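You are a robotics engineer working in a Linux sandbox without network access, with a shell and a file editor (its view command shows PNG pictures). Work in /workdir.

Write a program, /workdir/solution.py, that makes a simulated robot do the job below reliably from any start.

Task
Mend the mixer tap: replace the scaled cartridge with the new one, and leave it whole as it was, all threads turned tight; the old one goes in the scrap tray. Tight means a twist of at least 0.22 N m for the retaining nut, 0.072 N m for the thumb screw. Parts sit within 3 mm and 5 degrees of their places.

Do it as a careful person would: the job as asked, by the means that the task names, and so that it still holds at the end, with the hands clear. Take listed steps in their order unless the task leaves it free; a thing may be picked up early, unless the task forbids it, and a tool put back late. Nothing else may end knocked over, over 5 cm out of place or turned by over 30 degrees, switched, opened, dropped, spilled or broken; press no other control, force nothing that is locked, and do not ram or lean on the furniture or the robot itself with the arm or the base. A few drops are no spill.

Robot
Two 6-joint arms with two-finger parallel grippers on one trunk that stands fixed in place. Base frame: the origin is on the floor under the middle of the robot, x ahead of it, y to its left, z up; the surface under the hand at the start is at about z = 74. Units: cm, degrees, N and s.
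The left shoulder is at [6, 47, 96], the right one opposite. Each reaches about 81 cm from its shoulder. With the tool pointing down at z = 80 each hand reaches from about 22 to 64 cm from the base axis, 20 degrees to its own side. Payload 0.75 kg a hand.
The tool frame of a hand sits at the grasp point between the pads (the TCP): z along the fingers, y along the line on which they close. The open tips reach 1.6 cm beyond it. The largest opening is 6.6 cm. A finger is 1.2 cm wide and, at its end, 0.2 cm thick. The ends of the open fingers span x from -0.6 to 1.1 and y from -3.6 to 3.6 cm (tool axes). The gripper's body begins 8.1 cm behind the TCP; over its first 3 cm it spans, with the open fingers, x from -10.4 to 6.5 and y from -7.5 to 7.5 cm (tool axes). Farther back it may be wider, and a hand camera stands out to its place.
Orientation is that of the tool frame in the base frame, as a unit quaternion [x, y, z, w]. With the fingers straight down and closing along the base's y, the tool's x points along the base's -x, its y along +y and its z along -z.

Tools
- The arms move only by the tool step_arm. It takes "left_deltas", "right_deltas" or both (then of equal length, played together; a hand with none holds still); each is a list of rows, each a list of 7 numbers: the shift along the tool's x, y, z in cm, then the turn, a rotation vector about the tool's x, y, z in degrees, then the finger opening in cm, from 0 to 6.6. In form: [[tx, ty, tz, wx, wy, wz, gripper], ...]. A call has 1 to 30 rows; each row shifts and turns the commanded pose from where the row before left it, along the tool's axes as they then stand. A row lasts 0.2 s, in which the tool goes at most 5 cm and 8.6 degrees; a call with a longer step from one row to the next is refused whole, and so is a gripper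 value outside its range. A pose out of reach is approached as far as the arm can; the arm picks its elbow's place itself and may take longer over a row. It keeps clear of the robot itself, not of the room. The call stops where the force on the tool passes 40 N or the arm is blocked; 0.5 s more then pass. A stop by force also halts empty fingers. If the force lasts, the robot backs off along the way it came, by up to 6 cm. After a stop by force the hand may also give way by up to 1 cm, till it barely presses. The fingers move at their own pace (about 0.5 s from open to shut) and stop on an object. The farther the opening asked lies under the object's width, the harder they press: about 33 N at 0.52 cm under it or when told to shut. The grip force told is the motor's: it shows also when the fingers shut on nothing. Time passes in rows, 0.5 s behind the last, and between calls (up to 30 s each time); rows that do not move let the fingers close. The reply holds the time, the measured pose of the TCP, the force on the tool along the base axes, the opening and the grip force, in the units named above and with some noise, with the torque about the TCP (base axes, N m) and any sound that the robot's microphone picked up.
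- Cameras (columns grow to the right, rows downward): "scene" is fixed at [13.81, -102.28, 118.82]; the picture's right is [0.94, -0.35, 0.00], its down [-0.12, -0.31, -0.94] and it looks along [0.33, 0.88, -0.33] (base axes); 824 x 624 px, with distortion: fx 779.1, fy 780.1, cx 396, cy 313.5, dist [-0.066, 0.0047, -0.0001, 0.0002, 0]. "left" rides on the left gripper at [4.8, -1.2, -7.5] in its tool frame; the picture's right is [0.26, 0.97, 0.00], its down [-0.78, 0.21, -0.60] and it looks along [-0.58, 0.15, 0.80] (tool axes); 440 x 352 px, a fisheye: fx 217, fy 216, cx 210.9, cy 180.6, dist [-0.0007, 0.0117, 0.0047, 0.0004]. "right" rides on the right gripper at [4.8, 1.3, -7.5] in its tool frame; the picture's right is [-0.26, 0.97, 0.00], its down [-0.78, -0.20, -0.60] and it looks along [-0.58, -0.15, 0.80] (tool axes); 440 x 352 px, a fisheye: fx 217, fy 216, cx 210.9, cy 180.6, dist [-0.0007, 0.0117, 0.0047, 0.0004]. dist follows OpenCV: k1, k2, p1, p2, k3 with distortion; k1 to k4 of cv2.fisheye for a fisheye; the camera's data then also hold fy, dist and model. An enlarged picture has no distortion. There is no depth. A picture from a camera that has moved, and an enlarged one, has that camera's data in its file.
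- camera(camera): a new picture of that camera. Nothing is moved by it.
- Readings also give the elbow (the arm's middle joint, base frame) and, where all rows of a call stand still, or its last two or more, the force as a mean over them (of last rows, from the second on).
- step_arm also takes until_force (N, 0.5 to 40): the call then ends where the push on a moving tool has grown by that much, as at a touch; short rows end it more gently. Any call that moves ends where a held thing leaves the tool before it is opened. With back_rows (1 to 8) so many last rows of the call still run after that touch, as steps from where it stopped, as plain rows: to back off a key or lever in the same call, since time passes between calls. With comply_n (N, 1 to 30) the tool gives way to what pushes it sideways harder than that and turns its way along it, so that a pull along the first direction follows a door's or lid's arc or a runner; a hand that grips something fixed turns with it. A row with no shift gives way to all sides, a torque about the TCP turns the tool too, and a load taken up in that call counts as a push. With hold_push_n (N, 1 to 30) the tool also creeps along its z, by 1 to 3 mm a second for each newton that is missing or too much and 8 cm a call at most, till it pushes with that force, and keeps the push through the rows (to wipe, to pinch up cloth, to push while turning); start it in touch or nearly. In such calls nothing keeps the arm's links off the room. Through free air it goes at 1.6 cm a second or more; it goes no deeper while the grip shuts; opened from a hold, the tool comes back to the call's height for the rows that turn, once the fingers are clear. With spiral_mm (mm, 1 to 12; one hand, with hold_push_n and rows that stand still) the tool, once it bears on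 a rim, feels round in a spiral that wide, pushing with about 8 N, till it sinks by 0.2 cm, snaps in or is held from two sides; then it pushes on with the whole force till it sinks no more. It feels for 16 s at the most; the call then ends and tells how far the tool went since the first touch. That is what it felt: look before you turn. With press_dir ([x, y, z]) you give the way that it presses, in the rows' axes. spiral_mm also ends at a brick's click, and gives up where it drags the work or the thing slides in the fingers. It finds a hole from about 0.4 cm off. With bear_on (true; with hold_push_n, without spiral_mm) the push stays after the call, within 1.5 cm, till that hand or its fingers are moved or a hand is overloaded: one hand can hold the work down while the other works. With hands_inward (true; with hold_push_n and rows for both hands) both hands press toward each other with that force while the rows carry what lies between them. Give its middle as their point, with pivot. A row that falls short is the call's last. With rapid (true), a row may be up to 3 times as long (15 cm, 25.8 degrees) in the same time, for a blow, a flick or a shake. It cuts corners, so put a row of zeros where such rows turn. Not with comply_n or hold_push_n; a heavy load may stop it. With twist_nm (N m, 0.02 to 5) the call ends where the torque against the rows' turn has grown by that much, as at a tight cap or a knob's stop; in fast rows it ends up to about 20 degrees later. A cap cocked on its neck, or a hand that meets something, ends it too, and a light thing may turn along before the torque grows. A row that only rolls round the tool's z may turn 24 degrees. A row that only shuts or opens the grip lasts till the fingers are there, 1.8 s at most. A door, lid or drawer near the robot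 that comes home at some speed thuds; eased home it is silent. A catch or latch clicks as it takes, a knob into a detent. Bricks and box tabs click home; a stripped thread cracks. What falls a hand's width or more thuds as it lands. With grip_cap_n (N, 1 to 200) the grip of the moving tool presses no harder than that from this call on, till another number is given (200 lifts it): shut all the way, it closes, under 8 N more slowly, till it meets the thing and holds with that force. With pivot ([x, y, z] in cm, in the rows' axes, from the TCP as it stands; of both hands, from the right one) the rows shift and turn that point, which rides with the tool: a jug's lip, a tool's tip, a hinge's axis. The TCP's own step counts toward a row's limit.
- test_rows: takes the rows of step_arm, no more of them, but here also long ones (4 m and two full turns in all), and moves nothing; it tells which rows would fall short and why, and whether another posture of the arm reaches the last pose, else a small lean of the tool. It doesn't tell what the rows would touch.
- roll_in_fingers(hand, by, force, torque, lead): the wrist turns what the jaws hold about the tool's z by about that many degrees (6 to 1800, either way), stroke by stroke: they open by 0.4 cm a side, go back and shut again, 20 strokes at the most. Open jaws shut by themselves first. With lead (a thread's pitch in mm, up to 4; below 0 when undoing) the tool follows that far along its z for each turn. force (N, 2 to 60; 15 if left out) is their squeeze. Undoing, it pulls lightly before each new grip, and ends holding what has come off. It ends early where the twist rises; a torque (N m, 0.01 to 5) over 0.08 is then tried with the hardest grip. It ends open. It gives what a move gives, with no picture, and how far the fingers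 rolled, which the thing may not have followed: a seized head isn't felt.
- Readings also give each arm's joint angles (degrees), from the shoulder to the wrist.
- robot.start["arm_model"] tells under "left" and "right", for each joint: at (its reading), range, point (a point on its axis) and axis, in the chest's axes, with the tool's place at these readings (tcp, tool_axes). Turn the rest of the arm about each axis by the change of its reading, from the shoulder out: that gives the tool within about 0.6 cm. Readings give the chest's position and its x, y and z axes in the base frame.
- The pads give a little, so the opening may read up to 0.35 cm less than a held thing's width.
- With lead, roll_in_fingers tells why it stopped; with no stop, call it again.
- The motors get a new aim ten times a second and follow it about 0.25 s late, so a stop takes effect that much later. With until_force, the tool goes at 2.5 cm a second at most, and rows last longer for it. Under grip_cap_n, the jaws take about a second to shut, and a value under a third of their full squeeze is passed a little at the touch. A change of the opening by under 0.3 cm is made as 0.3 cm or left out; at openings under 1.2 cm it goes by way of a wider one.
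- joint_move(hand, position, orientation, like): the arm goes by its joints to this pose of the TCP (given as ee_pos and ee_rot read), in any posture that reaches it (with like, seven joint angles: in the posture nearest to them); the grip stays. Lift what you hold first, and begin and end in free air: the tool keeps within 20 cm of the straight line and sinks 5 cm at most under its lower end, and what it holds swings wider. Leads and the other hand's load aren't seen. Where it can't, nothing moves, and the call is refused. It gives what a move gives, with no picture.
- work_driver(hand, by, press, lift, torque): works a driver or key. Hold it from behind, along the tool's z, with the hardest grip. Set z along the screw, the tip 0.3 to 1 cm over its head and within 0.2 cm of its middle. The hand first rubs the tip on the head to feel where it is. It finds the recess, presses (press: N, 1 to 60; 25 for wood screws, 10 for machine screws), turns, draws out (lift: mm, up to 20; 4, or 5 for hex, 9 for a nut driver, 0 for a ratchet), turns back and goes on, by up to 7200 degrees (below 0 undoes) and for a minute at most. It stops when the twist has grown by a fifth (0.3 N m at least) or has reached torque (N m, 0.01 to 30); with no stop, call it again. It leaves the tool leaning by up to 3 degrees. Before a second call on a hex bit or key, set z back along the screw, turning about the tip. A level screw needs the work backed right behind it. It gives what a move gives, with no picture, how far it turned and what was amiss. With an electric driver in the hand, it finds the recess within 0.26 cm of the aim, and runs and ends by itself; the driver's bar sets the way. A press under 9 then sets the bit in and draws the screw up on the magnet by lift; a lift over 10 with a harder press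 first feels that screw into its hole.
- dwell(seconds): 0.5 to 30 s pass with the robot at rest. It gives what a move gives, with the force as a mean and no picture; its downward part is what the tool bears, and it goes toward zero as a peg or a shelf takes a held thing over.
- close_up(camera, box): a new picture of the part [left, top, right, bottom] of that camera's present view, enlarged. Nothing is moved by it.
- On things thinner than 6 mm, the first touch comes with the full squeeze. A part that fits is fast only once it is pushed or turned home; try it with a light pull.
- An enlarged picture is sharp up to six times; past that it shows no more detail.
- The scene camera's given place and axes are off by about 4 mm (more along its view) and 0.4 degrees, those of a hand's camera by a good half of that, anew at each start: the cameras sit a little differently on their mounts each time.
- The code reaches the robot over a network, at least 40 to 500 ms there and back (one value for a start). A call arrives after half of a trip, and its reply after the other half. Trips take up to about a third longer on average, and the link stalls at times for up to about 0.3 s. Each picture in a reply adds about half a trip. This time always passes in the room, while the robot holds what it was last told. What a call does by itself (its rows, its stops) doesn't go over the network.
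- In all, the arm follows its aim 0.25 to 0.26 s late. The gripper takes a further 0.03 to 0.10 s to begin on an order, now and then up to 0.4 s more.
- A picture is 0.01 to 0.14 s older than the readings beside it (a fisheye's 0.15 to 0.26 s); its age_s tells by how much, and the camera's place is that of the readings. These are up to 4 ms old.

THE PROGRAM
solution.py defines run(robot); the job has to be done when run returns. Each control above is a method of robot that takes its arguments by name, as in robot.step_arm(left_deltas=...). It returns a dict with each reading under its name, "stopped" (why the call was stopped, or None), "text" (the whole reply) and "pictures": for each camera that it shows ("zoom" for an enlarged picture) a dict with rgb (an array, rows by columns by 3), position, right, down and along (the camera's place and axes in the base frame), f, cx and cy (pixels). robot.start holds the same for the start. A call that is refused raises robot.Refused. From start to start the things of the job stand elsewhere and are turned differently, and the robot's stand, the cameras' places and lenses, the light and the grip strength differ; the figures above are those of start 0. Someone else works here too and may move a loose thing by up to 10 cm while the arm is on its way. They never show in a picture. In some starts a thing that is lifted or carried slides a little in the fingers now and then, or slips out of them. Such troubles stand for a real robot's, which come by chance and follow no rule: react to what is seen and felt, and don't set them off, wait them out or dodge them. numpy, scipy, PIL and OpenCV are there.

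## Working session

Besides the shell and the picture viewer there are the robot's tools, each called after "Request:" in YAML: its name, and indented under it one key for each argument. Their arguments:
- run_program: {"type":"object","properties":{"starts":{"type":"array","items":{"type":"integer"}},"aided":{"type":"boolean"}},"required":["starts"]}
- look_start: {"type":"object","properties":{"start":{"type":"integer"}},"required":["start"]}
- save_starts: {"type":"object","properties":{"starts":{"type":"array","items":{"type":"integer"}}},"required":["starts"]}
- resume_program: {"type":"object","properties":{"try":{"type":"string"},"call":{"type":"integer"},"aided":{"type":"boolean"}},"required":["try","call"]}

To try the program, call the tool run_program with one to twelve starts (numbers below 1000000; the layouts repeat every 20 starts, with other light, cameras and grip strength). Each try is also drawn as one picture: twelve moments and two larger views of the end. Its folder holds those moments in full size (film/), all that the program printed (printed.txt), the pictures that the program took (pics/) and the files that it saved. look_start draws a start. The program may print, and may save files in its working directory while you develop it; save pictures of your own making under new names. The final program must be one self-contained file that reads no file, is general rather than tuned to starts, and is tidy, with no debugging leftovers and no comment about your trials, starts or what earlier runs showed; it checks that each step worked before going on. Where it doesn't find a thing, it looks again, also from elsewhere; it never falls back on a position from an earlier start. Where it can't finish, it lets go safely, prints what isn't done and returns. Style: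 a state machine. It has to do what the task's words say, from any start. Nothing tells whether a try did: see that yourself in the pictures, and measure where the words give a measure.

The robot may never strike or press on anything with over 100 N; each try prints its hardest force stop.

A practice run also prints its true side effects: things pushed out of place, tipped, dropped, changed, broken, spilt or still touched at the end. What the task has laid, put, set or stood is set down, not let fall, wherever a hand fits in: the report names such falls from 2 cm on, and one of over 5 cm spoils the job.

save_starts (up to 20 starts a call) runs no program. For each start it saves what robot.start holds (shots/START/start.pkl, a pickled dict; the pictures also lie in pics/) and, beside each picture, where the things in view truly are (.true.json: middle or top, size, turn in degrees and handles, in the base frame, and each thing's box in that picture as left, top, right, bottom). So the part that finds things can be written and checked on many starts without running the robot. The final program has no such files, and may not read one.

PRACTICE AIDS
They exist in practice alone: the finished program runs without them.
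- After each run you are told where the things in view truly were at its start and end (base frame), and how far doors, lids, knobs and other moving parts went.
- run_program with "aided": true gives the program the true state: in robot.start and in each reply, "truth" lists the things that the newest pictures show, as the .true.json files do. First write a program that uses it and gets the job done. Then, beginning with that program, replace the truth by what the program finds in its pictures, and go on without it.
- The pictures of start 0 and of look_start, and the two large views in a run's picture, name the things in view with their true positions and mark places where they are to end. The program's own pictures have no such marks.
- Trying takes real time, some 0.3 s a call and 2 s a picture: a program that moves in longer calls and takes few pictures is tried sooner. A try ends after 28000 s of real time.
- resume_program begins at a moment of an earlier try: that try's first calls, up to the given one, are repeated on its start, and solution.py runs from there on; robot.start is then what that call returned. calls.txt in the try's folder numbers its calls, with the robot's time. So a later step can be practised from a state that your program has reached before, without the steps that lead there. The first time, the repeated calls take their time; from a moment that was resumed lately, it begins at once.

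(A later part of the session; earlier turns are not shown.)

```bash
cd /workdir/dev; cat src/40_vision.py src/60_sight.py
```

```text
# ---------------------------------------------------------------- pictures

class View:
    """One picture, and the lens that it was taken through."""

    def __init__(self, picture):
        self.rgb = picture["rgb"]
        self.light = self.rgb.astype(np.float32) + 12
        self.size = np.array(self.rgb.shape[1::-1])
        self.focus = np.array([picture["f"], picture.get("fy", picture["f"])])
        self.centre = np.array([picture["cx"], picture["cy"]])
        self.fisheye = picture.get("model") == "fisheye"
        self.dist = np.array(picture.get("dist", np.zeros(5)), float)
        axes = np.array([picture["right"], picture["down"], picture["along"]]).T
        self.pose = frame(Rotation.from_matrix(axes).as_matrix(), picture["position"])

    def project(self, points):
        k = self.dist
        if self.fisheye:
            radius = np.linalg.norm(points[..., :2], axis=-1, keepdims=True) + 1e-9
            angle = np.arctan2(radius, points[..., 2:])
            flat = points[..., :2] / radius * angle * np.polyval([*k[::-1], 1], np.minimum(angle, 1.4) ** 2)
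        else:
            flat = points[..., :2] / np.maximum(points[..., 2:], 1e-2)
            flat = flat * np.polyval([k[1], k[0], 1], np.minimum(np.sum(flat ** 2, axis=-1, keepdims=True), 1))
        return flat * self.focus + self.centre

    def inside(self, pixels, border=3):
        return np.all((pixels > border) & (pixels < self.size - 1 - border), axis=-1)

    def sample(self, pixels, image):
        return cv2.remap(image, pixels.astype(np.float32), None, cv2.INTER_LINEAR, borderMode=cv2.BORDER_REPLICATE)

    def slopes(self, blur):
        """The picture, blurred by about so many pixels, and its slopes to the right and downward."""
        smooth = cv2.GaussianBlur(self.light, (0, 0), blur)
        return smooth, *(cv2.Sobel(smooth, -1, x, 1 - x, ksize=1, scale=blur / 2) for x in (1, 0))

    def edginess(self, pixels, normal, tint, blur, close=False):
        """How much each of a row of pixels per edge point looks like that edge.

        Slopes count against the brightness at each pixel, or for a `close` row against its mean, which is exacter.
        """
        level, by_x, by_y = (self.sample(pixels, image) for image in self.slopes(blur))
        level = level.mean(axis=1, keepdims=True) if close else level
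        nx, ny = normal.T[:, :, None, None].astype(np.float32)
        across, along = (by_x * nx + by_y * ny) / level, (by_y * nx - by_x * ny) / level
        tinted = -np.einsum("npc,nc->np", across, tint) - np.abs(np.einsum("npc,nc->np", along, tint))
        plain = np.subtract(*(np.sqrt(np.einsum("npc,npc->np", slope, slope)) for slope in (across, along))) / 1.7
        return np.where(tint.any(axis=1)[:, None], tinted, plain)

    def candidates(self, shape, ground, reach, headings, blockers):
        """The likeliest poses of a shape within `reach` of the origin of the frame `ground`, standing on its xy plane."""
        size = np.linalg.norm(shape.corners[:, :2], axis=1).max()
        step = float(np.clip(size / 12, 0.15, 0.8))
        shades = np.log(self.slopes(1.0)[0])
        for other, pose in blockers:
            shades[self.covered(other, pose, ground @ shift(z=0.6))] = np.nan
        shades[[0, -1]] = shades[:, [0, -1]] = np.nan
        rim = int(size / step) + 3
        ticks = step * np.arange(-int(reach / step) - rim, int(reach / step) + rim + 1)
        grid = np.stack(np.meshgrid(ticks, ticks, 0.0, indexing="ij"), axis=-1)[:, :, 0]

        @cache
        def slopes(level):
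            plan = self.sample(self.project(apply(ground @ shift(z=level), grid)), shades)
            return [np.roll(plan, -1, axis) - np.roll(plan, 1, axis) for axis in (0, 1)]

        @cache
        def response(level, facing, *tint):
            """How much each place looks like an edge at that height whose outside is `facing` that way."""
            (by_x, by_y), (cos, sin) = slopes(level), np.float32(turn(z=facing)[:2, 0])
            across, along = by_x * cos + by_y * sin, by_y * cos - by_x * sin
            plain = np.subtract(*(np.linalg.norm(slope, axis=-1) for slope in (across, along))) / 0.12
            return cv2.patchNaNs(np.tanh(across @ np.float32(tint) / -0.2 if any(tint) else plain), 0)
        spots = grid[rim:-rim, rim:-rim, :2]
        scores = np.zeros((len(headings), *spots.shape[:2]), np.float32)
        for score, angle in zip(scores, headings):
            marks = shape.marks(invert(ground @ turn(z=angle))[:3, 3])
            marks = marks[::max(1, len(marks) // 40)]
            cells = np.round(apply(turn(z=angle), marks[:, :3])[:, :2] / step).astype(int) + rim
            for mark, facing, (i, j) in zip(marks, np.degrees(np.arctan2(marks[:, 7], marks[:, 6])) + angle, cells):
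                plan = response(round(mark[2] * 2) / 2, round(facing / 15) % 24 * 15, *mark[9:])
                score += plan[i:i + len(spots), j:j + len(spots)] / len(marks)
        scores[:, np.linalg.norm(spots, axis=-1) > reach] = 0
        poses = []
        for _ in range(8):
            angle, *spot = best = np.unravel_index(scores.argmax(), scores.shape)
            if scores[best] > 0.2:
                poses.append(shift(*spots[tuple(spot)]) @ turn(z=headings[angle]))
            turned = np.abs(wrap(headings - headings[angle], shape.period or 360))[:, None, None]
            scores[np.linalg.norm(spots - spots[tuple(spot)], axis=-1) + turned * size / 100 < 6 * step] = 0
        return poses

    def covered(self, shape, pose, ground):
        """In which pixels a shape hides the xy plane of `ground`."""
        small = np.stack(np.meshgrid(*(np.arange(0, size, 4.0) for size in self.size)), axis=-1)
        flat = ((small - self.centre) / self.focus).reshape(-1, 2)
        angle = np.linalg.norm(flat, axis=1, keepdims=True) + 1e-9
        rays = np.c_[flat / angle * np.sin(angle), np.cos(angle)] if self.fisheye else np.c_[flat, np.ones(len(flat))]
        points = rays * (ground[:3, 3] @ ground[:3, 2]) / np.minimum(rays @ ground[:3, 2:3], -0.1)
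        mask = shape.hides(apply(invert(pose), points), invert(pose)[:3, 3], 0.2).reshape(small.shape[:2])
        return cv2.resize(mask.astype(np.uint8), tuple(self.size), interpolation=cv2.INTER_NEAREST) > 0

    def box_for(self, points):
        """The part of this fisheye's view whose enlargement just holds the points."""
        flat = np.clip(points[:, :2] / np.maximum(points[:, 2:], 1e-2), -1.1, 1.1)
        middle, half = (flat.max(axis=0) + flat.min(axis=0)) / 2, np.ptp(flat, axis=0).max() / 2
        want = np.r_[middle - half, middle + half]
        aim = want.copy()
        for _ in range(12):
            sides = self.project(np.array([[aim[0], middle[1], 1], [middle[0], aim[1], 1],
                                           [aim[2], middle[1], 1], [middle[0], aim[3], 1]]))
            box = np.clip(sides[range(4), [0, 1, 0, 1]], 0, np.tile(self.size, 2))
            corners = (box[[[0, 1], [2, 1], [2, 3], [0, 3]]] - self.centre) / self.focus
            got = cv2.fisheye.undistortPoints(corners[:, None], np.eye(3), self.dist)[:, 0]
            aim = np.clip(aim + 0.6 * (want - np.r_[got.min(axis=0), got.max(axis=0)]), -1.2, 1.2)
        return [int(value) for value in np.round(box)]


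class Fit:
    """Lays a shape's edges onto those in a picture, starting from a pose in the camera's frame and its covariance."""
    CONTRAST = 0.03
    BIAS = np.array([0.015, 0.015, 0.03, 0.3, 0.3, 0.1])

    def __init__(self, view, shape, pose, covariance, blockers):
        self.view, self.shape, self.pose, self.blockers = view, shape, pose, blockers
        ray = np.r_[0.004 * invert(pose)[:3, 3], 0, 0, 0]
        self.bias = (np.diag(self.BIAS ** 2) + np.outer(ray, ray)) * shape.rough ** 2
        self.prior = covariance + self.bias
        self.twist = np.zeros(6)
        self.share, self.count, self.surprise = 0.0, 0, 0.0
        if self.search():
            for reach in (4.0, 2.5, 2.0):
                self.refine(reach)

    def trace(self):
        """The visible edge points at the present twist: pixel, outward normal, tint and motion per twist."""
        pose = self.pose @ from_twist(self.twist)
        eye = invert(pose)[:3, 3]
        rows = self.shape.edges(eye)
        seen = apply(pose, rows[:, :3])
        shown = ~self.shape.hides(rows[:, :3], eye, -0.03) & (seen[:, 2] > 1) & self.view.inside(self.view.project(seen))
        for shape, other in self.blockers:
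            shown &= ~shape.hides(apply(invert(other), seen), invert(other)[:3, 3], 0.06)
        rows = rows[shown]

        def pixels(points, twist=np.zeros(6)):
            return self.view.project(apply(pose @ from_twist(twist), points))
        at = pixels(rows[:, :3])
        along = pixels(rows[:, :3] + 0.01 * rows[:, 3:6]) - at
        normal = along[:, ::-1] * [1, -1] / (np.linalg.norm(along, axis=1, keepdims=True) + 1e-12)
        normal *= np.sign(np.sum(normal * (pixels(rows[:, :3] + 0.01 * rows[:, 6:9]) - at), axis=1, keepdims=True))
        motion = np.stack([(pixels(rows[:, :3], 0.01 * unit) - at) / 0.01 for unit in np.eye(6)], axis=-1)
        return at, normal, rows[:, 9:], motion

    def search(self):
        """Narrows a cloud of twists down on the best-looking ones, from blurred edges to sharp ones."""
        random = np.random.default_rng(0)
        cloud, stiffness = 2.0 * self.prior, np.linalg.inv(self.prior)
        for _ in range(8):
            at, normal, tint, motion = (part[::1 + len(part) // 120] for part in self.trace())
            if len(at) < 12:
                return False
            across = np.einsum("ni,nij->nj", normal, motion)
            scatter = np.sqrt(np.mean(np.sum(across @ cloud * across, axis=1)))
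            if scatter < 1.0:
                break
            steps = random.multivariate_normal(np.zeros(6), cloud, 800)
            look = self.view.edginess(at[:, None] + steps @ motion.transpose(0, 2, 1), normal, tint, max(1.0, scatter / 4))
            twists = self.twist + steps
            score = 100 * np.tanh(look / (2 * self.CONTRAST)).mean(axis=0) - np.sum(twists @ stiffness * twists, axis=1) / 2
            best = twists[np.argsort(score)[-30:]]
            self.twist, cloud = best.mean(axis=0), 1.5 * np.cov(best.T) + 0.05 * cloud
        return True

    def refine(self, reach):
        at, normal, tint, motion = self.trace()
        if len(at) < 12:
            self.share, self.count = 0.0, 0
            return
        steps = np.arange(-reach - 0.5, reach + 0.6, 0.5)
        look = self.view.edginess(at[:, None] + normal[:, None] * steps[:, None], normal, tint, 1.0, close=True)
        before, here, after = look[:, :-2], look[:, 1:-1], look[:, 2:]
        peaks = np.where((here >= before) & (here >= after), here * (1 - 0.6 * (steps[1:-1] / reach) ** 2), -1)
        pick = np.arange(len(at)), peaks.argmax(axis=1)
        found = (peaks[pick] > 0) & (here[pick] > self.CONTRAST / 2)
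        bend = np.minimum(before[pick] - 2 * here[pick] + after[pick], -1e-9)
        across = np.einsum("ni,nij->nj", normal, motion)
        offset = steps[1:-1][pick[1]] + 0.25 * np.clip((before[pick] - after[pick]) / bend, -2, 2) + across @ self.twist
        for _ in range(4):
            miss = offset - across @ self.twist
            weight = found * np.tanh(here[pick] / self.CONTRAST) / (1 + (miss / (reach / 3)) ** 2) * min(1.0, 100 / len(at))
            information, pull = across.T * weight @ across, across.T @ (weight * offset)
            self.twist = np.linalg.solve(information + np.linalg.inv(self.prior), pull)
        soften = np.linalg.inv(np.eye(6) + information @ self.bias)
        self.information, self.pull = soften @ information, soften @ pull
        self.good = found & (np.abs(miss) < max(1.2, 0.025 * self.view.focus[0] / self.pose[2, 3]))
        self.share, self.count = self.good.mean(), len(at)
        self.surprise = np.sqrt(self.twist @ np.linalg.solve(self.prior, self.twist))

    @property
    def score(self):
        return self.share - self.surprise ** 2 / 200

    def evidence(self, covariance):
        """The log likelihood of this fit, if the pose that it started from was as unsure as `covariance`."""
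        mixed = np.eye(6) + self.information @ covariance
        return (self.pull @ covariance @ np.linalg.solve(mixed, self.pull) - np.linalg.slogdet(mixed)[1]) / 2


# ---------------------------------------------------------------- seeing things

class Standpoint(NamedTuple):
    """Stands in for an arm as it was when it took a picture."""
    side: str
    eye: str
    width: float


class Sight:
    """Finds things in the hands' pictures, and keeps the belief in step with what these show."""
    STANDING = np.array([1, 1, 0.02, 0.05, 0.05, 1])
    TOTTER = np.array([0, 0, 0.4, 6, 6, 0])
    SLIDE = np.array([0.15, 0.05, 0.45, 1.5, 5.0, 3.0])
    PAD = shift(z=1.2)

    def __init__(self, belief):
        self.belief = belief
        self.things = set()

    def enter(self, name, parent, pose, sigma):
        self.belief.put(name, parent, pose, sigma)
        self.things.add(name)

    def clearance(self, points, *ignored):
        """How far the points are from everything that is not carried."""
        return min((SHAPES[name].distance(apply(invert(self.belief.pose(name)), points)) for name in self.things
                    if name not in ignored and self.belief.parent[name] not in self.belief.chains), default=np.inf)

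    def blockers(self, arm, name=None):
        shapes = {other: SHAPES[other] for other in self.things} | {arm.side: finger_shape(arm.width)}
        return [(shape, self.belief.pose(other, arm.eye)) for other, shape in shapes.items() if other != name]

    def in_fingers(self, name, sigma):
        """The covariance of a held thing that may have moved by `sigma`, along the tool's axes and about the pads."""
        change = carry(invert(self.PAD) @ self.belief.local[name])
        return change @ np.diag(np.square(sigma)) @ change.T

    def doubt(self, name):
        """How a thing may have moved unseen."""
        parent = self.belief.parent[name]
        if parent in self.belief.chains:
            return self.in_fingers(name, self.SLIDE)
        return np.diag(np.square([0.3, 0.3, 0, 0, 0, 3] if parent is None else np.zeros(6)))

    def measure(self, arm, view, name, least):
        """Looks for a thing in a picture near where it is believed to be, and gives the fit if it was good enough to use."""
        shape, doubt = (finger_shape(arm.width), np.zeros((6, 6))) if name == arm.side else (SHAPES[name], self.doubt(name))
        pose, spread, blockers = self.belief.pose(name, arm.eye), self.belief.spread(name, arm.eye), self.blockers(arm, name)
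        fit = Fit(view, shape, pose, spread, blockers)
        if doubt.any() and (fit.share < 0.9 or fit.surprise > 2.5):
            wide = Fit(view, shape, pose, spread + doubt, blockers)
            fit = wide if wide.share > fit.share + (0.03 if fit.surprise < 4 else -0.03) else fit
        if fit.share < least or fit.count < 20 or fit.surprise > 6:
            return None
        if fit.evidence(spread + doubt) > fit.evidence(spread) + 2:
            self.belief.loosen(name, doubt)
        self.belief.update(name, arm.eye, fit.information, fit.pull)
        return fit

    def fit(self, arm, view, name, least=0.55):
        """Measures a thing, and tells how well it was seen, from 0 to 1."""
        fit = self.measure(arm, view, name, least)
        return fit.score if fit else 0.0

    def enlarge(self, arm, *names, room=0.6):
        """Takes a picture that just holds the named things."""
        points = []
        for name in names:
            pose = self.belief.pose(name, arm.eye)
            shape = finger_shape(arm.width) if name == arm.side else SHAPES[name]
            edges = apply(pose, shape.edges(invert(pose)[:3, 3])[:, :3])
            margin = room + 2 * np.sqrt(np.diag(self.belief.spread(name, arm.eye))[:3].max())
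            margin = max(margin, 3.0 - np.ptp(edges[:, 0]) / 2)
            points += [edges + (margin, margin, 0), edges - (margin, margin, 0)]
        return arm.picture(np.vstack(points))

    def around(self, arm, point, radius):
        """Takes a picture of what stands on the ground round a point."""
        return arm.picture(apply(invert(self.belief.pose(arm.eye)), point + prism(ring(radius, 8), 0, 3)))

    def look(self, arm, *names, also=()):
        """Measures the named things in a new picture, and tells whether it showed the first of them."""
        view = self.enlarge(arm, *names)
        return [self.fit(arm, view, name) for name in (*names, *also)][0] > 0

    def candidates(self, arm, view, name, ground, reach):
        """Likely poses of a thing that stands on the xy plane of `ground`, within `reach` of its origin."""
        shape, in_eye = SHAPES[name], invert(self.belief.pose(arm.eye)) @ ground
        headings = np.arange(0, shape.period or 1, 10) - shape.period / 2
        poses = [ground @ pose for pose in view.candidates(shape, in_eye, reach, headings, self.blockers(arm, name))]
        return [pose for pose in poses if name not in PARTS or self.clearance(apply(pose, [[0, 0, 0.8]]), name) > 0.3][:4]

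    def sighted(self, arm, name, pose, sigma, totter=0):
        """Enters a standing thing that was made out to `sigma` (cm) against the camera, wherever that truly is."""
        self.enter(name, None, pose, self.STANDING * [10, 10, 1, 1, 1, 20] + totter)
        self.belief.know(name, arm.eye, self.belief.pose(name, arm.eye), [sigma, sigma, np.inf, np.inf, np.inf, 5])

    def best(self, trials, least):
        """Makes each trial on the belief as it is, and keeps what came of the best one, if that is good enough."""
        before = outcome = self.belief.snapshot(), set(self.things)
        for trial in trials:
            score = trial()
            if score > least:
                least, outcome = score, (self.belief.snapshot(), set(self.things))
            self.belief.restore(before[0])
            self.things = set(before[1])
        self.belief.restore(outcome[0])
        self.things = outcome[1]
        return outcome is not before

    def orient(self, arm, name):
        """Tries a standing thing at every heading in a new picture, and keeps the one that fits best."""
        def trial(angle):
            self.belief.local[name] = self.belief.local[name] @ turn(z=angle)
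            self.belief.loosen(name, [0.05, 0.05, 0, 0, 0, 6])
            return self.fit(arm, view, name)
        view = self.enlarge(arm, name)
        return self.best([partial(trial, angle) for angle in range(0, SHAPES[name].period, 15)], 0.55)

    def search(self, arm, view, ground, reach, name):
        """Finds a standing thing anew."""
        def trial(pose):
            self.sighted(arm, name, pose, 0.6)
            return self.fit(arm, view, name, 0.5)
        return self.best([partial(trial, pose) for pose in self.candidates(arm, view, name, ground, reach)], 0.5)

    def search_part(self, looks, ground, reach, part):
        """Finds a part in the way of resting that fits best in all the looks, each a standpoint and its picture."""
        def trial(name, pose):
            self.sighted(looks[0][0], name, pose, 0.6, self.TOTTER)
            fits = [self.measure(*look, name, 0.5) for look in looks]
            gap = apply(self.belief.pose(name), SHAPES[name].corners)[:, 2].min() - ground[2, 3]
            par = 0.5 + max(0, -0.6 * (gap + 0.35), 0.1 * (gap - 0.4))    # it can lie on something, but not in the ground
            return all(fits) and sum((fit.score - par) * np.sqrt(fit.count) for fit in fits)
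        return self.best([partial(trial, name, pose) for name in rests(part) if name != "screw"
                          for pose in self.candidates(*looks[0], name, ground, reach) if NEAR_X < pose[0, 3] < FAR_X], 0)

    def remember(self, arm):
        """Keeps an arm's standpoint in the belief, so that its picture can be used after it has moved on."""
        for name, source in (("past", arm.side), ("past eye", arm.eye)):
            self.belief.put(name, source, np.eye(4), np.zeros(6))
            self.belief.attach(name, None, np.zeros(6))
        return Standpoint("past", "past eye", arm.width)
```

```bash
cd /workdir/dev; cat exp4.py plan.py mk.sh tail.py reg_search.py; pgrep -af python
```

```text
# deliberate drops: start -> ([(part, state, where, nth, fraction)], stop at stack length / None)
import os

CTX = []; COUNT = {}; NOW = [None]
def _ctx(cls, name):
    f = getattr(cls, name)
    @functools.wraps(f)
    def g(s, *a, **k):
        key = (s.held(a[0]), NOW[0], name); COUNT[key] = COUNT.get(key, 0) + 1
        CTX.append((*key, COUNT[key]))
        try: return f(s, *a, **k)
        finally: CTX.pop()
    setattr(cls, name, g)
for n in ('lift', 'travel'): _ctx(Cell, n)
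_send2 = Arm.send
def _send3(s, rows, **k):
    hit = next((p for p in PLAN if CTX and p[:4] == CTX[-1]), None)
    if hit is None: return _send2(s, rows, **k)
    PLAN.remove(hit); n = max(1, min(int(hit[4] * len(rows)), len(rows) - 1, 24)); w = min(6.6, s.width + 1.0)
    rr = [[*map(float, r), 0.] for r in rows[:n]] + [[*map(float, r), w] for r in rows[n:n + 2]] + [[0.] * 6 + [w]] * 2 + [[0.] * 7] * 2
    s.take(L.step_arm(**{s.side + '_deltas': rr})); s.take(L.step_arm(**{s.side + '_deltas': [[0.] * 7]})); s.stopped = 'dropped on purpose'; say('** DROP', hit, status(s))
Arm.send = _send3
_att = Job.attempt; ABANDON = set(); LIMIT = 3200
_lost, _fallen = Job.lost, Job.fallen
Job.lost = lambda s: [p for p in _lost(s) if p not in ABANDON]
Job.fallen = lambda s: [p for p in _fallen(s) if p.split()[0] not in ABANDON]
def _att1(s, state):
    NOW[0] = state.__name__
    if state.__name__ == 'resume' and not s.cell.held(s.cell.right) and not s.cell.held(s.cell.left):
        open_ = s.lost() + s.fallen()
        if not open_: s.setbacks = 0
        elif s.setbacks > 6:
            p = open_[0].split()[0]; ABANDON.add(p); s.setbacks = 0; say('!! ABANDON', p); s.scrapped |= p == 'old'
    if STOP and not PLAN and eval(STOP, dict(state=state.__name__, stack=s.cell.stack, job=s)): say('STOP'); return None
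    return _att(s, state)
Job.attempt = _att1
def early_new(job):
    cell = job.cell; arm = cell.right; NOW[0] = 'early'
    try:
        cell.pick_up(arm, 'new', 0); cell.travel(arm, cell.over_tap(29, 0))
    except Setback as e: print(e); return job.recover
def run(robot):
    global PLAN, STOP
    state = begin(robot); k = int(os.getcwd().split('start')[-1]); PLAN, STOP = PLANS.get(k, ([], None)); PLAN = list(PLAN)
    if STATE: PLAN = [p for p in PLAN if p in globals().get('KEEP', [])]
    for a in ('lean', 'flaws'): J.cell.__dict__.setdefault(a, 0)
    if any(p[1] == 'early' for p in PLAN):
        while state.__name__ != 'take_off': state = J.attempt(state)
        state = early_new(J)
    drive(J, state)
def until(n): return f"state == 'take_off' and len(stack) <= {n} and not job.cell.proud"
def drops(**k): return [(p, 'hand_over' if p == 'old' else 'early' if p == 'new' else 'put_aside', 'travel', 1, f) for p, f in k.items()], "job.scrapped"
PLANS = {
 61: drops(screw=.4, lever=.6, dome=.5, nut=.3, old=.5),
 62: drops(screw=.7, lever=.4, dome=.3, nut=.6, old=.3),
 63: drops(screw=.9, lever=.7, dome=.7, nut=.8, old=.7),
 66: drops(lever=.5, dome=.4, nut=.5, old=.4),
 69: drops(new=.75, cover=.5, lever=.8, nut=.4, old=.2),
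 71: drops(cover=.6, screw=.5, lever=.55, dome=.6, old=.6),
 72: drops(cover=.4, screw=.3, lever=.45, nut=.7, old=.45),
 73: drops(new=.85, screw=.6, lever=.35, dome=.45, old=.35),
 74: drops(cover=.8, screw=.8, dome=.8, nut=.45, old=.55),
 75: drops(new=.55, lever=.65, dome=.55, nut=.55, old=.25),
 76: drops(cover=.2, screw=.45, lever=.25, dome=.2, nut=.2),
 77: drops(new=.95, screw=.55, lever=.9, nut=.35, old=.8),
}
#!/bin/bash
cd /workdir/dev; cat tail.py plan.py exp4.py > /tmp/t.py; cd /workdir; python3 dev/build.py /tmp/t.py "$@"
# ---- dev instrumentation
import traceback, functools, gc, resource
L = None; LIMIT = 2600
def say(*a): print(f'[{L.n} {L.t:.0f}s]', *a, *([time.strftime('%X')] if str(a[0]).startswith(('==', 'EXC')) else []), file=L.out, flush=True)
_fits = []
_Fit0 = Fit.__init__
def _Fit1(s, *a): _Fit0(s, *a); _fits.append(s)
Fit.__init__ = _Fit1
_fit0 = Sight.measure
def _fit1(s, arm, view, name, *a):
    _fits.clear(); r = _fit0(s, arm, view, name, *a)
    f = _fits[-1] if len(_fits) > 1 and _fits[-1].share > _fits[0].share + .03 else _fits[0]
    say('   fit', name, 'OK' if r else 'FAIL', 'n', f.count, 'share', *['%.2f' % g.share for g in _fits], 'sur %.1f' % f.surprise, f.twist)
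    if not hasattr(view, 'tag'):
        view.tag = f'{L.n:03d}_{name}'; view.fits = {}
    if name not in view.fits or view.fits[name].share <= f.share: view.fits[name] = f
    cv2.imwrite(view.tag + '.jpg', overlay(view, view.fits.values(), 1), [1, 85])
    _fits.clear()
    return r
Sight.measure = _fit1
_pic0 = Arm.picture
def _pic1(s, *a):
    gc.collect(); v = _pic0(s, *a)
    open(f'{L.n:03d}.pkl', 'wb').write(dumps(dict(view=v, belief=s.belief, width=s.width, side=s.side, things=set(J.cell.sight.things), truth=L.truth)))
    return v
Arm.picture = _pic1
def _view_get(s): return {k: v for k, v in s.__dict__.items() if k not in ('log', 'light', 'fits', 'tag', 'blurred')}
View.__getstate__ = _view_get
NAMES = dict(old='scaled cartridge', new='new cartridge', nut='retaining nut', dome='dome shroud', lever='mixer lever', screw='thumb screw', cover='screw cover')
def status(a):
    return f'p{a.pose[:3, 3]} F{a.force} Tz {a.torque[2]} q6 {a.joints[5]:.1f} w {a.width} {a.squeeze} {a.stopped or ""} ' + ' '.join(l for l in L.last['text'].split('\n') if 'heard' in l)
def trace(cls, name, after=None, before=False):
    f = getattr(cls, name)
    @functools.wraps(f)
    def g(s, *a, **k):
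        short = [x.side if isinstance(x, Arm) else round(x, 2) if isinstance(x, float) else x for x in a if not isinstance(x, (np.ndarray, View, list))]
        if before: say(name, *short)
        r = f(s, *a, **k)
        if after: say(' ', name, *short, '->', *after(s, a, r))
        return r
    setattr(cls, name, g)
for n in ('approach', 'mount', 'set_down', 'unscrew', 'screw_in', 'tighten', 'hunt', 'find_tray', 'find_tap', 'calibrate', 'identify', 'find_seated', 'regard_as'): trace(Cell, n, before=True)
trace(Arm, 'settle', lambda s, a, r: [r, s.miss(a[0], a[1] if len(a) > 1 else 0), 'elbow %.0f' % s.joints[2]])
trace(Arm, 'creep', lambda s, a, r: [r, status(s)])
trace(Cell, 'choose_grip', lambda s, a, r: [np.round(s.grip, 1), 'wt %.0f' % a[0].wrist_turn(s.grip_pose(a[1], s.grip)), 'room %.1f' % s.room(a[0], s.grip_pose(a[1], s.grip), s.opening_for(a[1]), a[1], 'holder')])
trace(Cell, 'free_place', lambda s, a, r: [r])
trace(Cell, 'identify', lambda s, a, r: [r and (s.found(a[0]), s.pose(s.found(a[0]))[:3, 3], round(heading(s.pose(s.found(a[0])))), round(np.degrees(np.arccos(np.clip((s.pose(s.found(a[0])) @ SHAPES[s.found(a[0])].rest)[2, 2], -1, 1))))), {k: v for k, v in L.truth.get(NAMES[a[0]], {}).items() if k in ('centre', 'yaw', 'tilt')}])
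trace(Arm, 'press', lambda s, a, r: [status(s)])
trace(Cell, 'lever_angle', lambda s, a, r: [r, 'truth', L.truth.get('mixer lever', {}).get('yaw'), L.truth.get('mixer body', {}).get('yaw')])
trace(Arm, 'roll', lambda s, a, r: [status(s)])
trace(Cell, 'close_on', lambda s, a, r: [status(a[0])])
trace(Cell, 'lift', lambda s, a, r: [to_twist(s.belief.local[a[1]] @ DOWN)[:3], s.belief.local[a[1]][:3, 2]])
_look0 = Sight.look
def _look1(s, arm, *names, **k):
    r = _look0(s, arm, *names, **k); n = names[0]; t = L.fresh.get(NAMES.get(n.split()[0]))
    if t: P = s.belief.pose(n); say('   truth', n, t['centre'], t['foot_top_z'], 'yaw', t['yaw'], 'tilt', t['tilt'], '| belief', P[:3, 3], 'yaw %.0f tilt %.1f' % (heading(P), np.degrees(np.arccos(min(1, P[2, 2])))))
    return r
Sight.look = _look1
def drive(job, state):
    try:
        while state:
            say('== STATE', state.__name__, job.cell.stack, resource.getrusage(0).ru_maxrss // 1024, 'MB')
            open(f'state_{L.n:03d}_{state.__name__}.bin', 'wb').write(dumps((L.n, L.truth, job, state.__name__)))
            state = job.attempt(state)
            if L.t > LIMIT: print('dev time limit'); break
    except Exception as e:
        say('EXC', traceback.format_exc()); print('EXC at', L.n, repr(e))
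    print('end', L.n, job.cell.stack); say('== END')
_sb = Setback.__init__
def _sb1(s, *a): _sb(s, *a); say('!! SETBACK', *a, '| truth', {k: (t['centre'], t['yaw'], t['tilt']) for k, t in L.truth.items() if 'centre' in t and 'tilt' in t})
Setback.__init__ = _sb1
_send0 = Arm.send
def _send1(s, rows, **k):
    _send0(s, rows, **k)
    if 'heard' in L.last['text'] or s.stopped: say('  **', s.side, status(s))
    elif len(rows) == 3 and rows[0][5] and not np.any(rows[1]): say('  probe', status(s))
Arm.send = _send1
def begin(robot):
    global L, J
    L = Link(robot); L.out = open('log.txt', 'w')
    if STATE:
        L.n, tr, J, name = loads(open(STATE, 'rb').read(), L); L.truth = {**tr, **L.truth}; J.patience = 100; J.cell.__dict__.setdefault('grip', Grip(0)); J.cell.swings = itertools.cycle((70, -70, 0)); return getattr(J, name)
    J = Job(L); return J.survey
def run(robot):
    state = begin(robot); drive(J, state)
exec(open('/workdir/dev/idx.py').read())
import sys,time
NAMES = dict(old='scaled cartridge', new='new cartridge', nut='retaining nut', dome='dome shroud', lever='mixer lever', cover='screw cover',tray='brown parts tray',scrap='scrap tray')
t0=time.time()
if sys.argv[1]=='a':
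  for s in range(20):
    st=pickle.load(open(f'/workdir/shots/{s}/start.pkl','rb'))
    class R: start=st
    c=Cell(R); S=c.sight; import json; T={t['name']:t for f in glob.glob(f'/workdir/shots/{s}/pics/*.true.json') for t in json.load(open(f))['things']}
    out=[]
    for name,arm,g,tn in (('plate',c.right,shift(40,-10,74),'screw cover'),('tray',c.right,shift(40,-42,74),'brown parts tray'),('scrap',c.left,shift(38,20,74),'scrap tray')):
        ok=S.search(arm,arm.lens,name,g,23)
        out.append(f"{name} {'%.1f'%norm(c.pose(name)[:2,3]-T[tn]['centre'][:2]) if ok and tn in T else ok}")
    print(s,*out,'%.0f'%(time.time()-t0),flush=True)
else:
  for f in sorted(glob.glob('/workdir/runs/019_start*/*_holder.jpg')):
    p=f.split('runs/')[1][:-11]+'.pkl'; d,S,a=scene(p); b=S.belief
    if 'tray' not in S.things or b.pose('tray',a.eye)[2,3]<22: continue
    tr=b.pose('tray'); off=tr[:2,3]-d['truth'][NAMES['tray']]['centre'][:2]; out=[]
    names=[n for n in ('new','nut','dome','lever','cover') if NAMES[n] in d['truth'] and d['truth'][NAMES[n]]['centre'][2]<79]
    S.things-=set(names)
    for n in names:
        log=[]; f0=S.fit
        S.fit=lambda *x: (log.append(f0(*x,0.0)),log[-1])[1]
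        ok=S.search(a,d['view'],n,tr@shift(z=FLOOR),17); del S.fit
        c=apply(b.pose(n),[0,-3.3*(n=='lever'),0])[:2]
        out.append(f"{n} {'%.1f'%norm(c-off-d['truth'][NAMES[n]]['centre'][:2]) if ok else 'NO'} {np.round(log,2)}")
    print(p,*out,flush=True)
```

```bash
cd /workdir/dev; sed -n 530,548p src/70_job.py; cat src/00_head.py src/10_geometry.py src/20_belief.py src/50_arm.py
```

```text
            arm.go(tool(part.depth + 0.8), pace=0.4, rest=1)
            check_held(*beneath)
        tip = self.belief.local[name][2, 3] + (name == "screw")
        home = rest + min(0.35, (part.depth - rest) / 2)
        for attempt, offset in enumerate([(0, 0), *ring(0.08, 4), *ring(0.16, 6)]):
            aim = shift(*offset) @ tool(0)
            arm.settle(shift(z=(height() if attempt else part.depth) + 0.3) @ aim, tip, 0.04)
            if norm(arm.miss(shift(z=height()) @ aim, tip)[:2]) > 0.3:
                break
            if arm.creep(max(rest, part.depth - 0.7) - height() - 0.1, 5, aim, tip):
                if height() > rest + 0.9:
                    arm.go(shift(z=rest + 0.6 - height()) @ arm.pose, pace=0.3)
                arm.creep(rest - height() - 0.5, 5, tip=tip)
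            self.check_move(arm)
            if height() < home:
                return
        self.flaws += 1
        raise Setback(f"the {name} does not go on")

"""Mends the mixer tap: strips it, swaps the cartridge, and builds it up again.

Units are cm, degrees, N and s. A frame is a 4 x 4 matrix; a twist is a small shift and a small turn, six numbers.
"""
import contextlib
import copy
import itertools
from functools import cache, partial
from typing import NamedTuple

import cv2
import numpy as np
from scipy.spatial import ConvexHull
from scipy.spatial.transform import Rotation


# ---------------------------------------------------------------- frames

def frame(rotation=np.eye(3), origin=(0, 0, 0)):
    result = np.eye(4)
    result[:3, :3] = rotation
    result[:3, 3] = origin
    return result


def shift(x=0.0, y=0.0, z=0.0):
    return frame(origin=(x, y, z))


def turn(x=0.0, y=0.0, z=0.0):
    return frame(cv2.Rodrigues(np.radians(np.array([x, y, z], float)))[0])


def invert(pose):
    return frame(pose[:3, :3].T, -pose[:3, :3].T @ pose[:3, 3])


def apply(pose, points):
    return np.asarray(points) @ pose[:3, :3].T + pose[:3, 3]


def from_twist(twist):
    return shift(*twist[:3]) @ turn(*twist[3:])


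def to_twist(pose):
    return np.r_[pose[:3, 3], Rotation.from_matrix(pose[:3, :3]).as_rotvec(degrees=True)]


def carry(pose):
    """The matrix that restates a twist of a frame as the twist of another frame fixed in it at `pose`."""
    x, y, z = np.radians(pose[:3, 3])
    back = pose[:3, :3].T
    return np.block([[back, back @ np.array([[0, z, -y], [-z, 0, x], [y, -x, 0]])], [np.zeros((3, 3)), back]])


def heading(pose):
    return np.degrees(np.arctan2(pose[1, 0], pose[0, 0]))


def wrap(angle, period=360.0):
    return (angle + period / 2) % period - period / 2


def norm(vector):
    return float(np.linalg.norm(vector))


DOWN = turn(y=180)


def hand_at(point, roll):
    return shift(*point) @ turn(z=roll) @ DOWN


def leans(hand):
    return hand[2, 2] > -0.93


class Chain:
    """Kinematics of one arm, from the model that the robot gives of itself."""
    JOINTS = [0, 1, 3, 4, 5, 6]
    SPARE = 1.4    # reach that is left unused: a stretched arm is hard to steer

    def __init__(self, start, side):
        model = start["arm_model"][side]
        chest = np.array(start["chest position"])
        self.home = np.array(model["at"])[self.JOINTS]
        self.limits = np.array(model["range"])[self.JOINTS]
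        self.points = np.array(model["point"])[self.JOINTS] + chest
        axes = np.array(model["axis"])[self.JOINTS]
        self.axes = axes / np.linalg.norm(axes, axis=1, keepdims=True)
        self.tool = frame(Rotation.from_matrix(np.array(model["tool_axes"]).T).as_matrix(), model["tcp"] + chest)
        self.shoulder = self.points[1]
        self.wrist = apply(invert(self.tool), self.points[4])
        self.reach = norm(self.points[2] - self.points[1]) + norm(self.points[4] - self.points[2]) - self.SPARE

    def forward(self, joints):
        """The tool's pose, and its twist per degree of each joint."""
        pose, axes, points = np.eye(4), [], []
        for axis, point, angle in zip(self.axes, self.points, joints - self.home):
            axes.append(pose[:3, :3] @ axis)
            points.append(apply(pose, point))
            step = turn(*(axis * angle))
            step[:3, 3] = point - step[:3, :3] @ point
            pose = pose @ step
        pose = pose @ self.tool
        sweep = np.radians(np.cross(axes, pose[:3, 3] - np.array(points)))
        return pose, np.vstack([(sweep @ pose[:3, :3]).T, (np.array(axes) @ pose[:3, :3]).T])

    def inverse(self, pose, joints):
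        joints = np.array(joints, float)
        for _ in range(40):
            at, jacobian = self.forward(joints)
            step = np.linalg.solve(jacobian.T @ jacobian + 1e-6 * np.eye(6), jacobian.T @ to_twist(invert(at) @ pose))
            joints += step / max(1.0, np.abs(step).max() / 15)
            if np.abs(step).max() < 1e-3:
                break
        return joints


# ---------------------------------------------------------------- what is known of every pose

class Belief:
    """A Kalman filter over a tree of frames: the arms with their errors, the cameras and the things of the job.

    An arm is the branch "base" (its stand), "joints" (the reading, bent by unknown joint offsets), the tool
    itself (a little slack that changes with posture) and "eye" (the camera on its mount).
    """
    SLACK = np.array([0.03, 0.03, 0.03, 0.08, 0.08, 0.08])

    def __init__(self):
        self.covariance = np.zeros((0, 0))
        self.block, self.parent, self.local = {}, {}, {}
        self.chains, self.offsets, self.readings = {}, {}, {}

    def put(self, name, parent, pose, sigma):
        """Enters a frame, forgetting what was known of it."""
        if name not in self.block:
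            size = len(self.covariance)
            self.block[name] = slice(size, size + 6)
            self.covariance = np.pad(self.covariance, (0, 6))
        self.covariance[self.block[name]] = 0
        self.covariance[:, self.block[name]] = 0
        self.parent[name], self.local[name] = parent, pose
        self.loosen(name, sigma)

    def loosen(self, name, doubt):
        """Adds to a frame's uncertainty: six sigmas, or a covariance."""
        self.covariance[self.block[name], self.block[name]] += np.diag(np.square(doubt)) if np.ndim(doubt) == 1 else doubt

    def add_arm(self, side, chain, mount):
        self.chains[side], self.offsets[side + " joints"] = chain, np.zeros(6)
        self.put(side + " base", None, shift(*chain.shoulder), [0.6, 0.6, 0.3, 0.25, 0.25, 0.1])
        self.put(side + " joints", side + " base", None, [0.8, 1.0, 1.2, 2.0, 3.0, 3.0])
        self.put(side, side + " joints", np.eye(4), self.SLACK)
        self.put(side + " eye", side, mount, [0.15, 0.15, 0.2, 0.25, 0.25, 0.25])

    def read(self, side, pose, joints):
        """Takes a new reading of an arm; what was known of its slack fades as the posture changes."""
        if side in self.readings:
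            travel = norm((joints - self.readings[side][1]) * [1, 1, 1, 0.5, 0.5, 0.2])
            keep = np.exp(-travel / 25)
            self.local[side] = from_twist(keep * to_twist(self.local[side]))
            self.covariance[self.block[side]] *= keep
            self.covariance[:, self.block[side]] *= keep
            self.loosen(side, self.SLACK * np.sqrt(1 - keep ** 2))
        self.readings[side] = pose, joints

    def world(self, name):
        """A frame's pose in the base frame, and how its twist depends on the filter's errors."""
        if name is None:
            return np.eye(4), np.zeros((6, len(self.covariance)))
        local, own = self.local[name], np.eye(6)
        if name in self.offsets:
            side = name.split()[0]
            chain, (reading, joints) = self.chains[side], self.readings[side]
            bent, own = chain.forward(joints + self.offsets[name])
            local = shift(*-chain.shoulder) @ bent @ invert(chain.forward(joints)[0]) @ reading
        pose, jacobian = self.world(self.parent[name])
        jacobian = carry(local) @ jacobian
        jacobian[:, self.block[name]] += own
        return pose @ local, jacobian

    def relative(self, name, seen_from):
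        (pose, jacobian), (origin, origin_jacobian) = self.world(name), self.world(seen_from)
        pose = invert(origin) @ pose
        return pose, jacobian - carry(pose) @ origin_jacobian

    def pose(self, name, seen_from=None):
        return self.relative(name, seen_from)[0]

    def spread(self, name, seen_from=None):
        jacobian = self.relative(name, seen_from)[1]
        return jacobian @ self.covariance @ jacobian.T

    def attach(self, name, parent, sigma):
        """Makes a thing ride with another frame from now on, where it is now."""
        pose, jacobian = self.relative(name, parent)
        change = np.eye(len(self.covariance))
        change[self.block[name]] = jacobian
        self.covariance = change @ self.covariance @ change.T
        self.parent[name], self.local[name] = parent, pose
        self.loosen(name, sigma)

    def update(self, name, seen_from, information, pull):
        """Takes in a measurement of a relative pose, given as the cost e'He/2 - g'e of its twist e."""
        jacobian = self.relative(name, seen_from)[1]
        cross = self.covariance @ jacobian.T
        gain = cross @ np.linalg.inv(np.eye(6) + information @ jacobian @ cross)
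        self.covariance -= gain @ information @ cross.T
        self.covariance = (self.covariance + self.covariance.T) / 2
        correction = gain @ pull
        for other, block in self.block.items():
            if other in self.offsets:
                self.offsets[other] += correction[block]
            else:
                self.local[other] = self.local[other] @ from_twist(correction[block])

    def snapshot(self):
        return copy.deepcopy(vars(self))

    def restore(self, snapshot):
        vars(self).update(copy.deepcopy(snapshot))

    def know(self, name, seen_from, pose, sigma):
        """Takes in that a frame stands at `pose`; an infinite sigma leaves that part free."""
        information = np.diag(1 / np.square(sigma))
        self.update(name, seen_from, information, information @ to_twist(invert(self.pose(name, seen_from)) @ pose))


# ---------------------------------------------------------------- the arms

class Arm:
    """One arm with its fingers and camera. Poses are true ones, as far as the belief knows them."""
    PLAY = np.array([0.09, 0.6, 0.24, 0.15, 0.12, 0.15])
    STIFFNESS = np.array([75, 463, 396, 17, 65, 18])    # of each joint, in N cm per degree
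    OPEN = 6.6
    SWING = 162.0
    STEP = 0.2

    def __init__(self, robot, belief, side):
        self.robot, self.belief, self.side = robot, belief, side
        self.chain = Chain(robot.start, side)
        self.lens = View(robot.start["pictures"][side])
        self.mount = invert(self.read_pose(robot.start)) @ self.lens.pose
        belief.add_arm(side, self.chain, self.mount)
        self.eye = side + " eye"
        self.opening = self.OPEN
        self.lead = np.zeros(6)
        self.heard = ""
        self.take(robot.start)

    def read_pose(self, reply):
        return frame(Rotation.from_quat(reply[self.side + "_ee_rot"]).as_matrix(), reply[self.side + "_ee_pos"])

    def take(self, reply):
        reading = self.read_pose(reply)
        self.joints = np.array(reply[self.side + "_joint angles"])[Chain.JOINTS]
        at, jacobian = self.chain.forward(self.joints)
        self.joints += np.linalg.solve(jacobian.T @ jacobian + 1e-3 * np.eye(6), jacobian.T @ to_twist(invert(at) @ reading))
        self.belief.read(self.side, reading, self.joints)
        self.width, self.squeeze = reply[self.side + "_width"], reply[self.side + "_grasp_force"]
        self.force, self.torque = np.array(reply[self.side + "_force"]), np.array(reply[self.side + "_ft_torque"])
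        self.stopped = reply["stopped"]
        self.heard += "".join(line for line in reply["text"].splitlines() if line.startswith("heard"))

    @property
    def pose(self):
        return self.belief.pose(self.side)

    def in_model(self, pose):
        """A true pose of the tool, as the arm's model has it."""
        base = self.belief.local[self.side + " base"] @ shift(*-self.chain.shoulder)
        rest = invert(self.chain.forward(self.joints)[0]) @ self.belief.readings[self.side][0] @ self.belief.local[self.side]
        return invert(base) @ pose @ invert(rest)

    def solve(self, pose, near):
        """The joint readings at which the tool truly has this pose."""
        offsets = self.belief.offsets[self.side + " joints"]
        return self.chain.inverse(self.in_model(pose), near + offsets) - offsets

    def lack(self, pose):
        """By how much the arm is too short for a pose."""
        return norm(apply(self.in_model(pose), self.chain.wrist) - self.chain.shoulder) - self.chain.reach

    def feasible(self, pose, tip=0.0):
        """The pose, leaning outward about the point `tip` cm ahead of the TCP as far as the arm's reach asks."""
        pivot, bearing = apply(pose, [0, 0, tip]), np.radians(self.bearing(pose))
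        for _ in range(6):
            lean = np.degrees(max(0.0, self.lack(pose)) / (norm(self.chain.wrist) + tip))
            pose = shift(*pivot) @ turn(lean * np.sin(bearing), -lean * np.cos(bearing)) @ shift(*-pivot) @ pose
        return pose

    def send(self, rows, **options):
        rows = [[float(value) for value in row] + [float(self.opening)] for row in rows]
        self.take(self.robot.step_arm(**{self.side + "_deltas": rows}, **options))

    def drive(self, path, rest=0, **options):
        """Goes through joint readings, a row each; every joint's aim leads by the play that its friction leaves."""
        before, lead, aims = self.joints, self.lead, [self.joints + self.lead]
        for last, joints in zip([before] + path, path):
            lead = np.clip(lead + (joints - last) * self.PLAY / 0.06, -self.PLAY, self.PLAY)
            aims.append(joints + lead)
        aimed = [self.chain.forward(aim)[0] for aim in aims + aims[-1:] * rest]
        rows = [to_twist(invert(a) @ b) for a, b in zip(aimed, aimed[1:])]
        for first in range(0, len(rows), 30):
            self.send(rows[first:first + 30], **options)
            if self.stopped:
                self.lead = np.zeros(6)
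                return
        moved = (self.joints - before) * np.sign(lead) > 0.06
        self.lead = np.where(moved, lead, np.clip(aims[-1] - self.joints, -0.7 * self.PLAY, 0.7 * self.PLAY))

    def follow(self, poses, **options):
        path = [self.joints]
        for pose in poses:
            last = path[-1]
            joints = self.solve(self.feasible(pose), last)
            step = to_twist(invert(self.chain.forward(last)[0]) @ self.chain.forward(joints)[0])
            count = int(max(norm(step[:3]) / 3.8, norm(step[3:]) / 7.2)) + 1
            path += [last + (joints - last) * (row + 1) / count for row in range(count)]
        self.drive(path[1:], **options)

    def bearing(self, pose):
        return np.degrees(np.arctan2(*(pose[:3, 3] - self.chain.shoulder)[1::-1]))

    def wrist_turn(self, pose):
        """How far the hand is turned, seen from above, from where its last joint is centred."""
        return wrap(heading(pose @ DOWN) - self.bearing(pose))

    def line(self, target, start=None, pace=3.0):
        """Poses along the straight way to a target, at most `pace` cm apart, that keep the last joint in its range."""
        start = self.pose if start is None else start
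        spin = self.wrist_turn(target) - self.wrist_turn(start) + self.bearing(target) - self.bearing(start)
        lean, way = to_twist(invert(turn(z=spin) @ start) @ target)[3:], target[:3, 3] - start[:3, 3]
        count = int(np.ceil(max(norm(way) / pace, (abs(spin) + norm(lean)) / min(6.5, 8 * pace), 1e-3)))
        return [frame((turn(z=spin * part) @ start @ turn(*lean * part))[:3, :3], start[:3, 3] + way * part)
                for part in np.arange(1, count + 1) / count]

    def go(self, target, pace=3.0, **options):
        self.follow(self.line(target, pace=pace), **options)

    def miss(self, target, tip=0.0):
        """How far the point `tip` cm ahead of the TCP is off its place, along the base axes, and the tool off its axes."""
        pose = self.pose
        return np.r_[apply(pose, [0, 0, tip]) - apply(target, [0, 0, tip]), to_twist(invert(target) @ pose)[3:]]

    def nudge(self, target, tip=0.0, spin=0.0):
        """A short move by the three big joints alone: the wrist's joints slip by too much at a time."""
        jacobian = self.pose[:3, :3] @ (carry(shift(z=tip)) @ self.chain.forward(self.joints)[1])[:3, :3]
        step = np.linalg.solve(jacobian.T @ jacobian + 2e-4 * np.eye(3), -jacobian.T @ self.miss(target, tip)[:3])
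        self.drive([self.joints + np.r_[step, 0, 0, spin] * part for part in (0.5, 1)])

    def settle(self, target, tip=0.0, within=0.07):
        """Brings the point `tip` cm ahead of the TCP to its place, asking less as it goes on, and tells whether it did."""
        target, lag = self.feasible(target, tip), np.zeros(2)
        for attempt in range(20):
            miss, ease = self.miss(target, tip), min(1 + attempt / 8, 2.2)
            if norm(miss[3:]) > ease * (0.6 + 4 * within):
                self.go(target, pace=0.5)
            elif norm(miss[:2]) > ease * within or abs(miss[2]) > ease * max(within, 0.14):
                self.nudge(target, tip)
            else:
                return True
            lag = 0.8 * lag + self.miss(target, tip)[:2]
            if self.stopped or self.force[2] > 13 or norm(lag) > 1.1:
                break
        return False

    def creep(self, rise, force, over=None, tip=0.0, spin=0.0):
        """Goes up (or down) in short steps until something holds against it with that force, and then eases off.

        With `over`, a pose, it keeps above that; with `spin`, it turns by so much a step while it is held back.
        It tells whether it got all the way.
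        """
        sign, goal = np.sign(rise), self.pose[2, 3] + rise
        free, lag = 2.0, 0.0
        for _ in range(int(abs(rise) / self.STEP) + 12):
            before = self.pose
            if sign * (goal - before[2, 3]) < 0.05:
                return True
            length = min(self.STEP, abs(goal - before[2, 3]) + 0.04)
            base = before if over is None or lag > 0.15 else shift(z=before[2, 3] - over[2, 3]) @ over
            self.nudge(shift(z=sign * length) @ base, tip, spin * (lag > 0.3 and abs(self.joints[5] + spin) < self.SWING))
            gain, against = sign * (self.pose[2, 3] - before[2, 3]), -sign * self.force[2]
            lag = max(0.0, lag + length - gain)
            if gain > 0.6 * length and against < 6:
                free, lag = max(against, 1.0), 0.0
            elif self.stopped or against > free + force:
                break
        if not self.stopped:
            self.send([np.r_[self.pose[2, :3] * -sign * min(lag, 0.5 + force / 12), 0, 0, 0]])
        return sign * (goal - self.pose[2, 3]) < 0.05

    def press(self, force):
        """Bears straight down on what the fingers touch with that force, by the give of each joint, and eases off."""
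        pose, jacobian = self.chain.forward(self.joints)
        give = np.degrees(jacobian[:3].T @ pose[2, :3]) * -force / self.STIFFNESS
        self.drive([self.joints + give * part for part in (0.2, 0.4, 0.6, 0.75, 0.9, 1, 1, 1, 1, 0.6, 0.3, 0)])

    def roll(self, angle, step=24.0, **options):
        """Turns the last joint alone."""
        count = int(np.ceil(abs(angle) / step))
        for first in range(0, count, 30):
            self.send([[0, 0, 0, 0, 0, angle / count]] * min(30, count - first), **options)
            if self.stopped:
                return

    def grip(self, opening, **options):
        self.opening = opening
        self.send([np.zeros(6)], **options)

    def picture(self, points=None):
        """The camera's whole view, or the enlarged part of it that holds the points (given in the camera's frame)."""
        if points is None:
            view = View(self.robot.camera(camera=self.side)["pictures"][self.side])
        else:
            view = View(self.robot.close_up(camera=self.side, box=self.lens.box_for(points))["pictures"]["zoom"])
        self.belief.read(self.side, view.pose @ invert(self.mount), self.joints)
        return view
```

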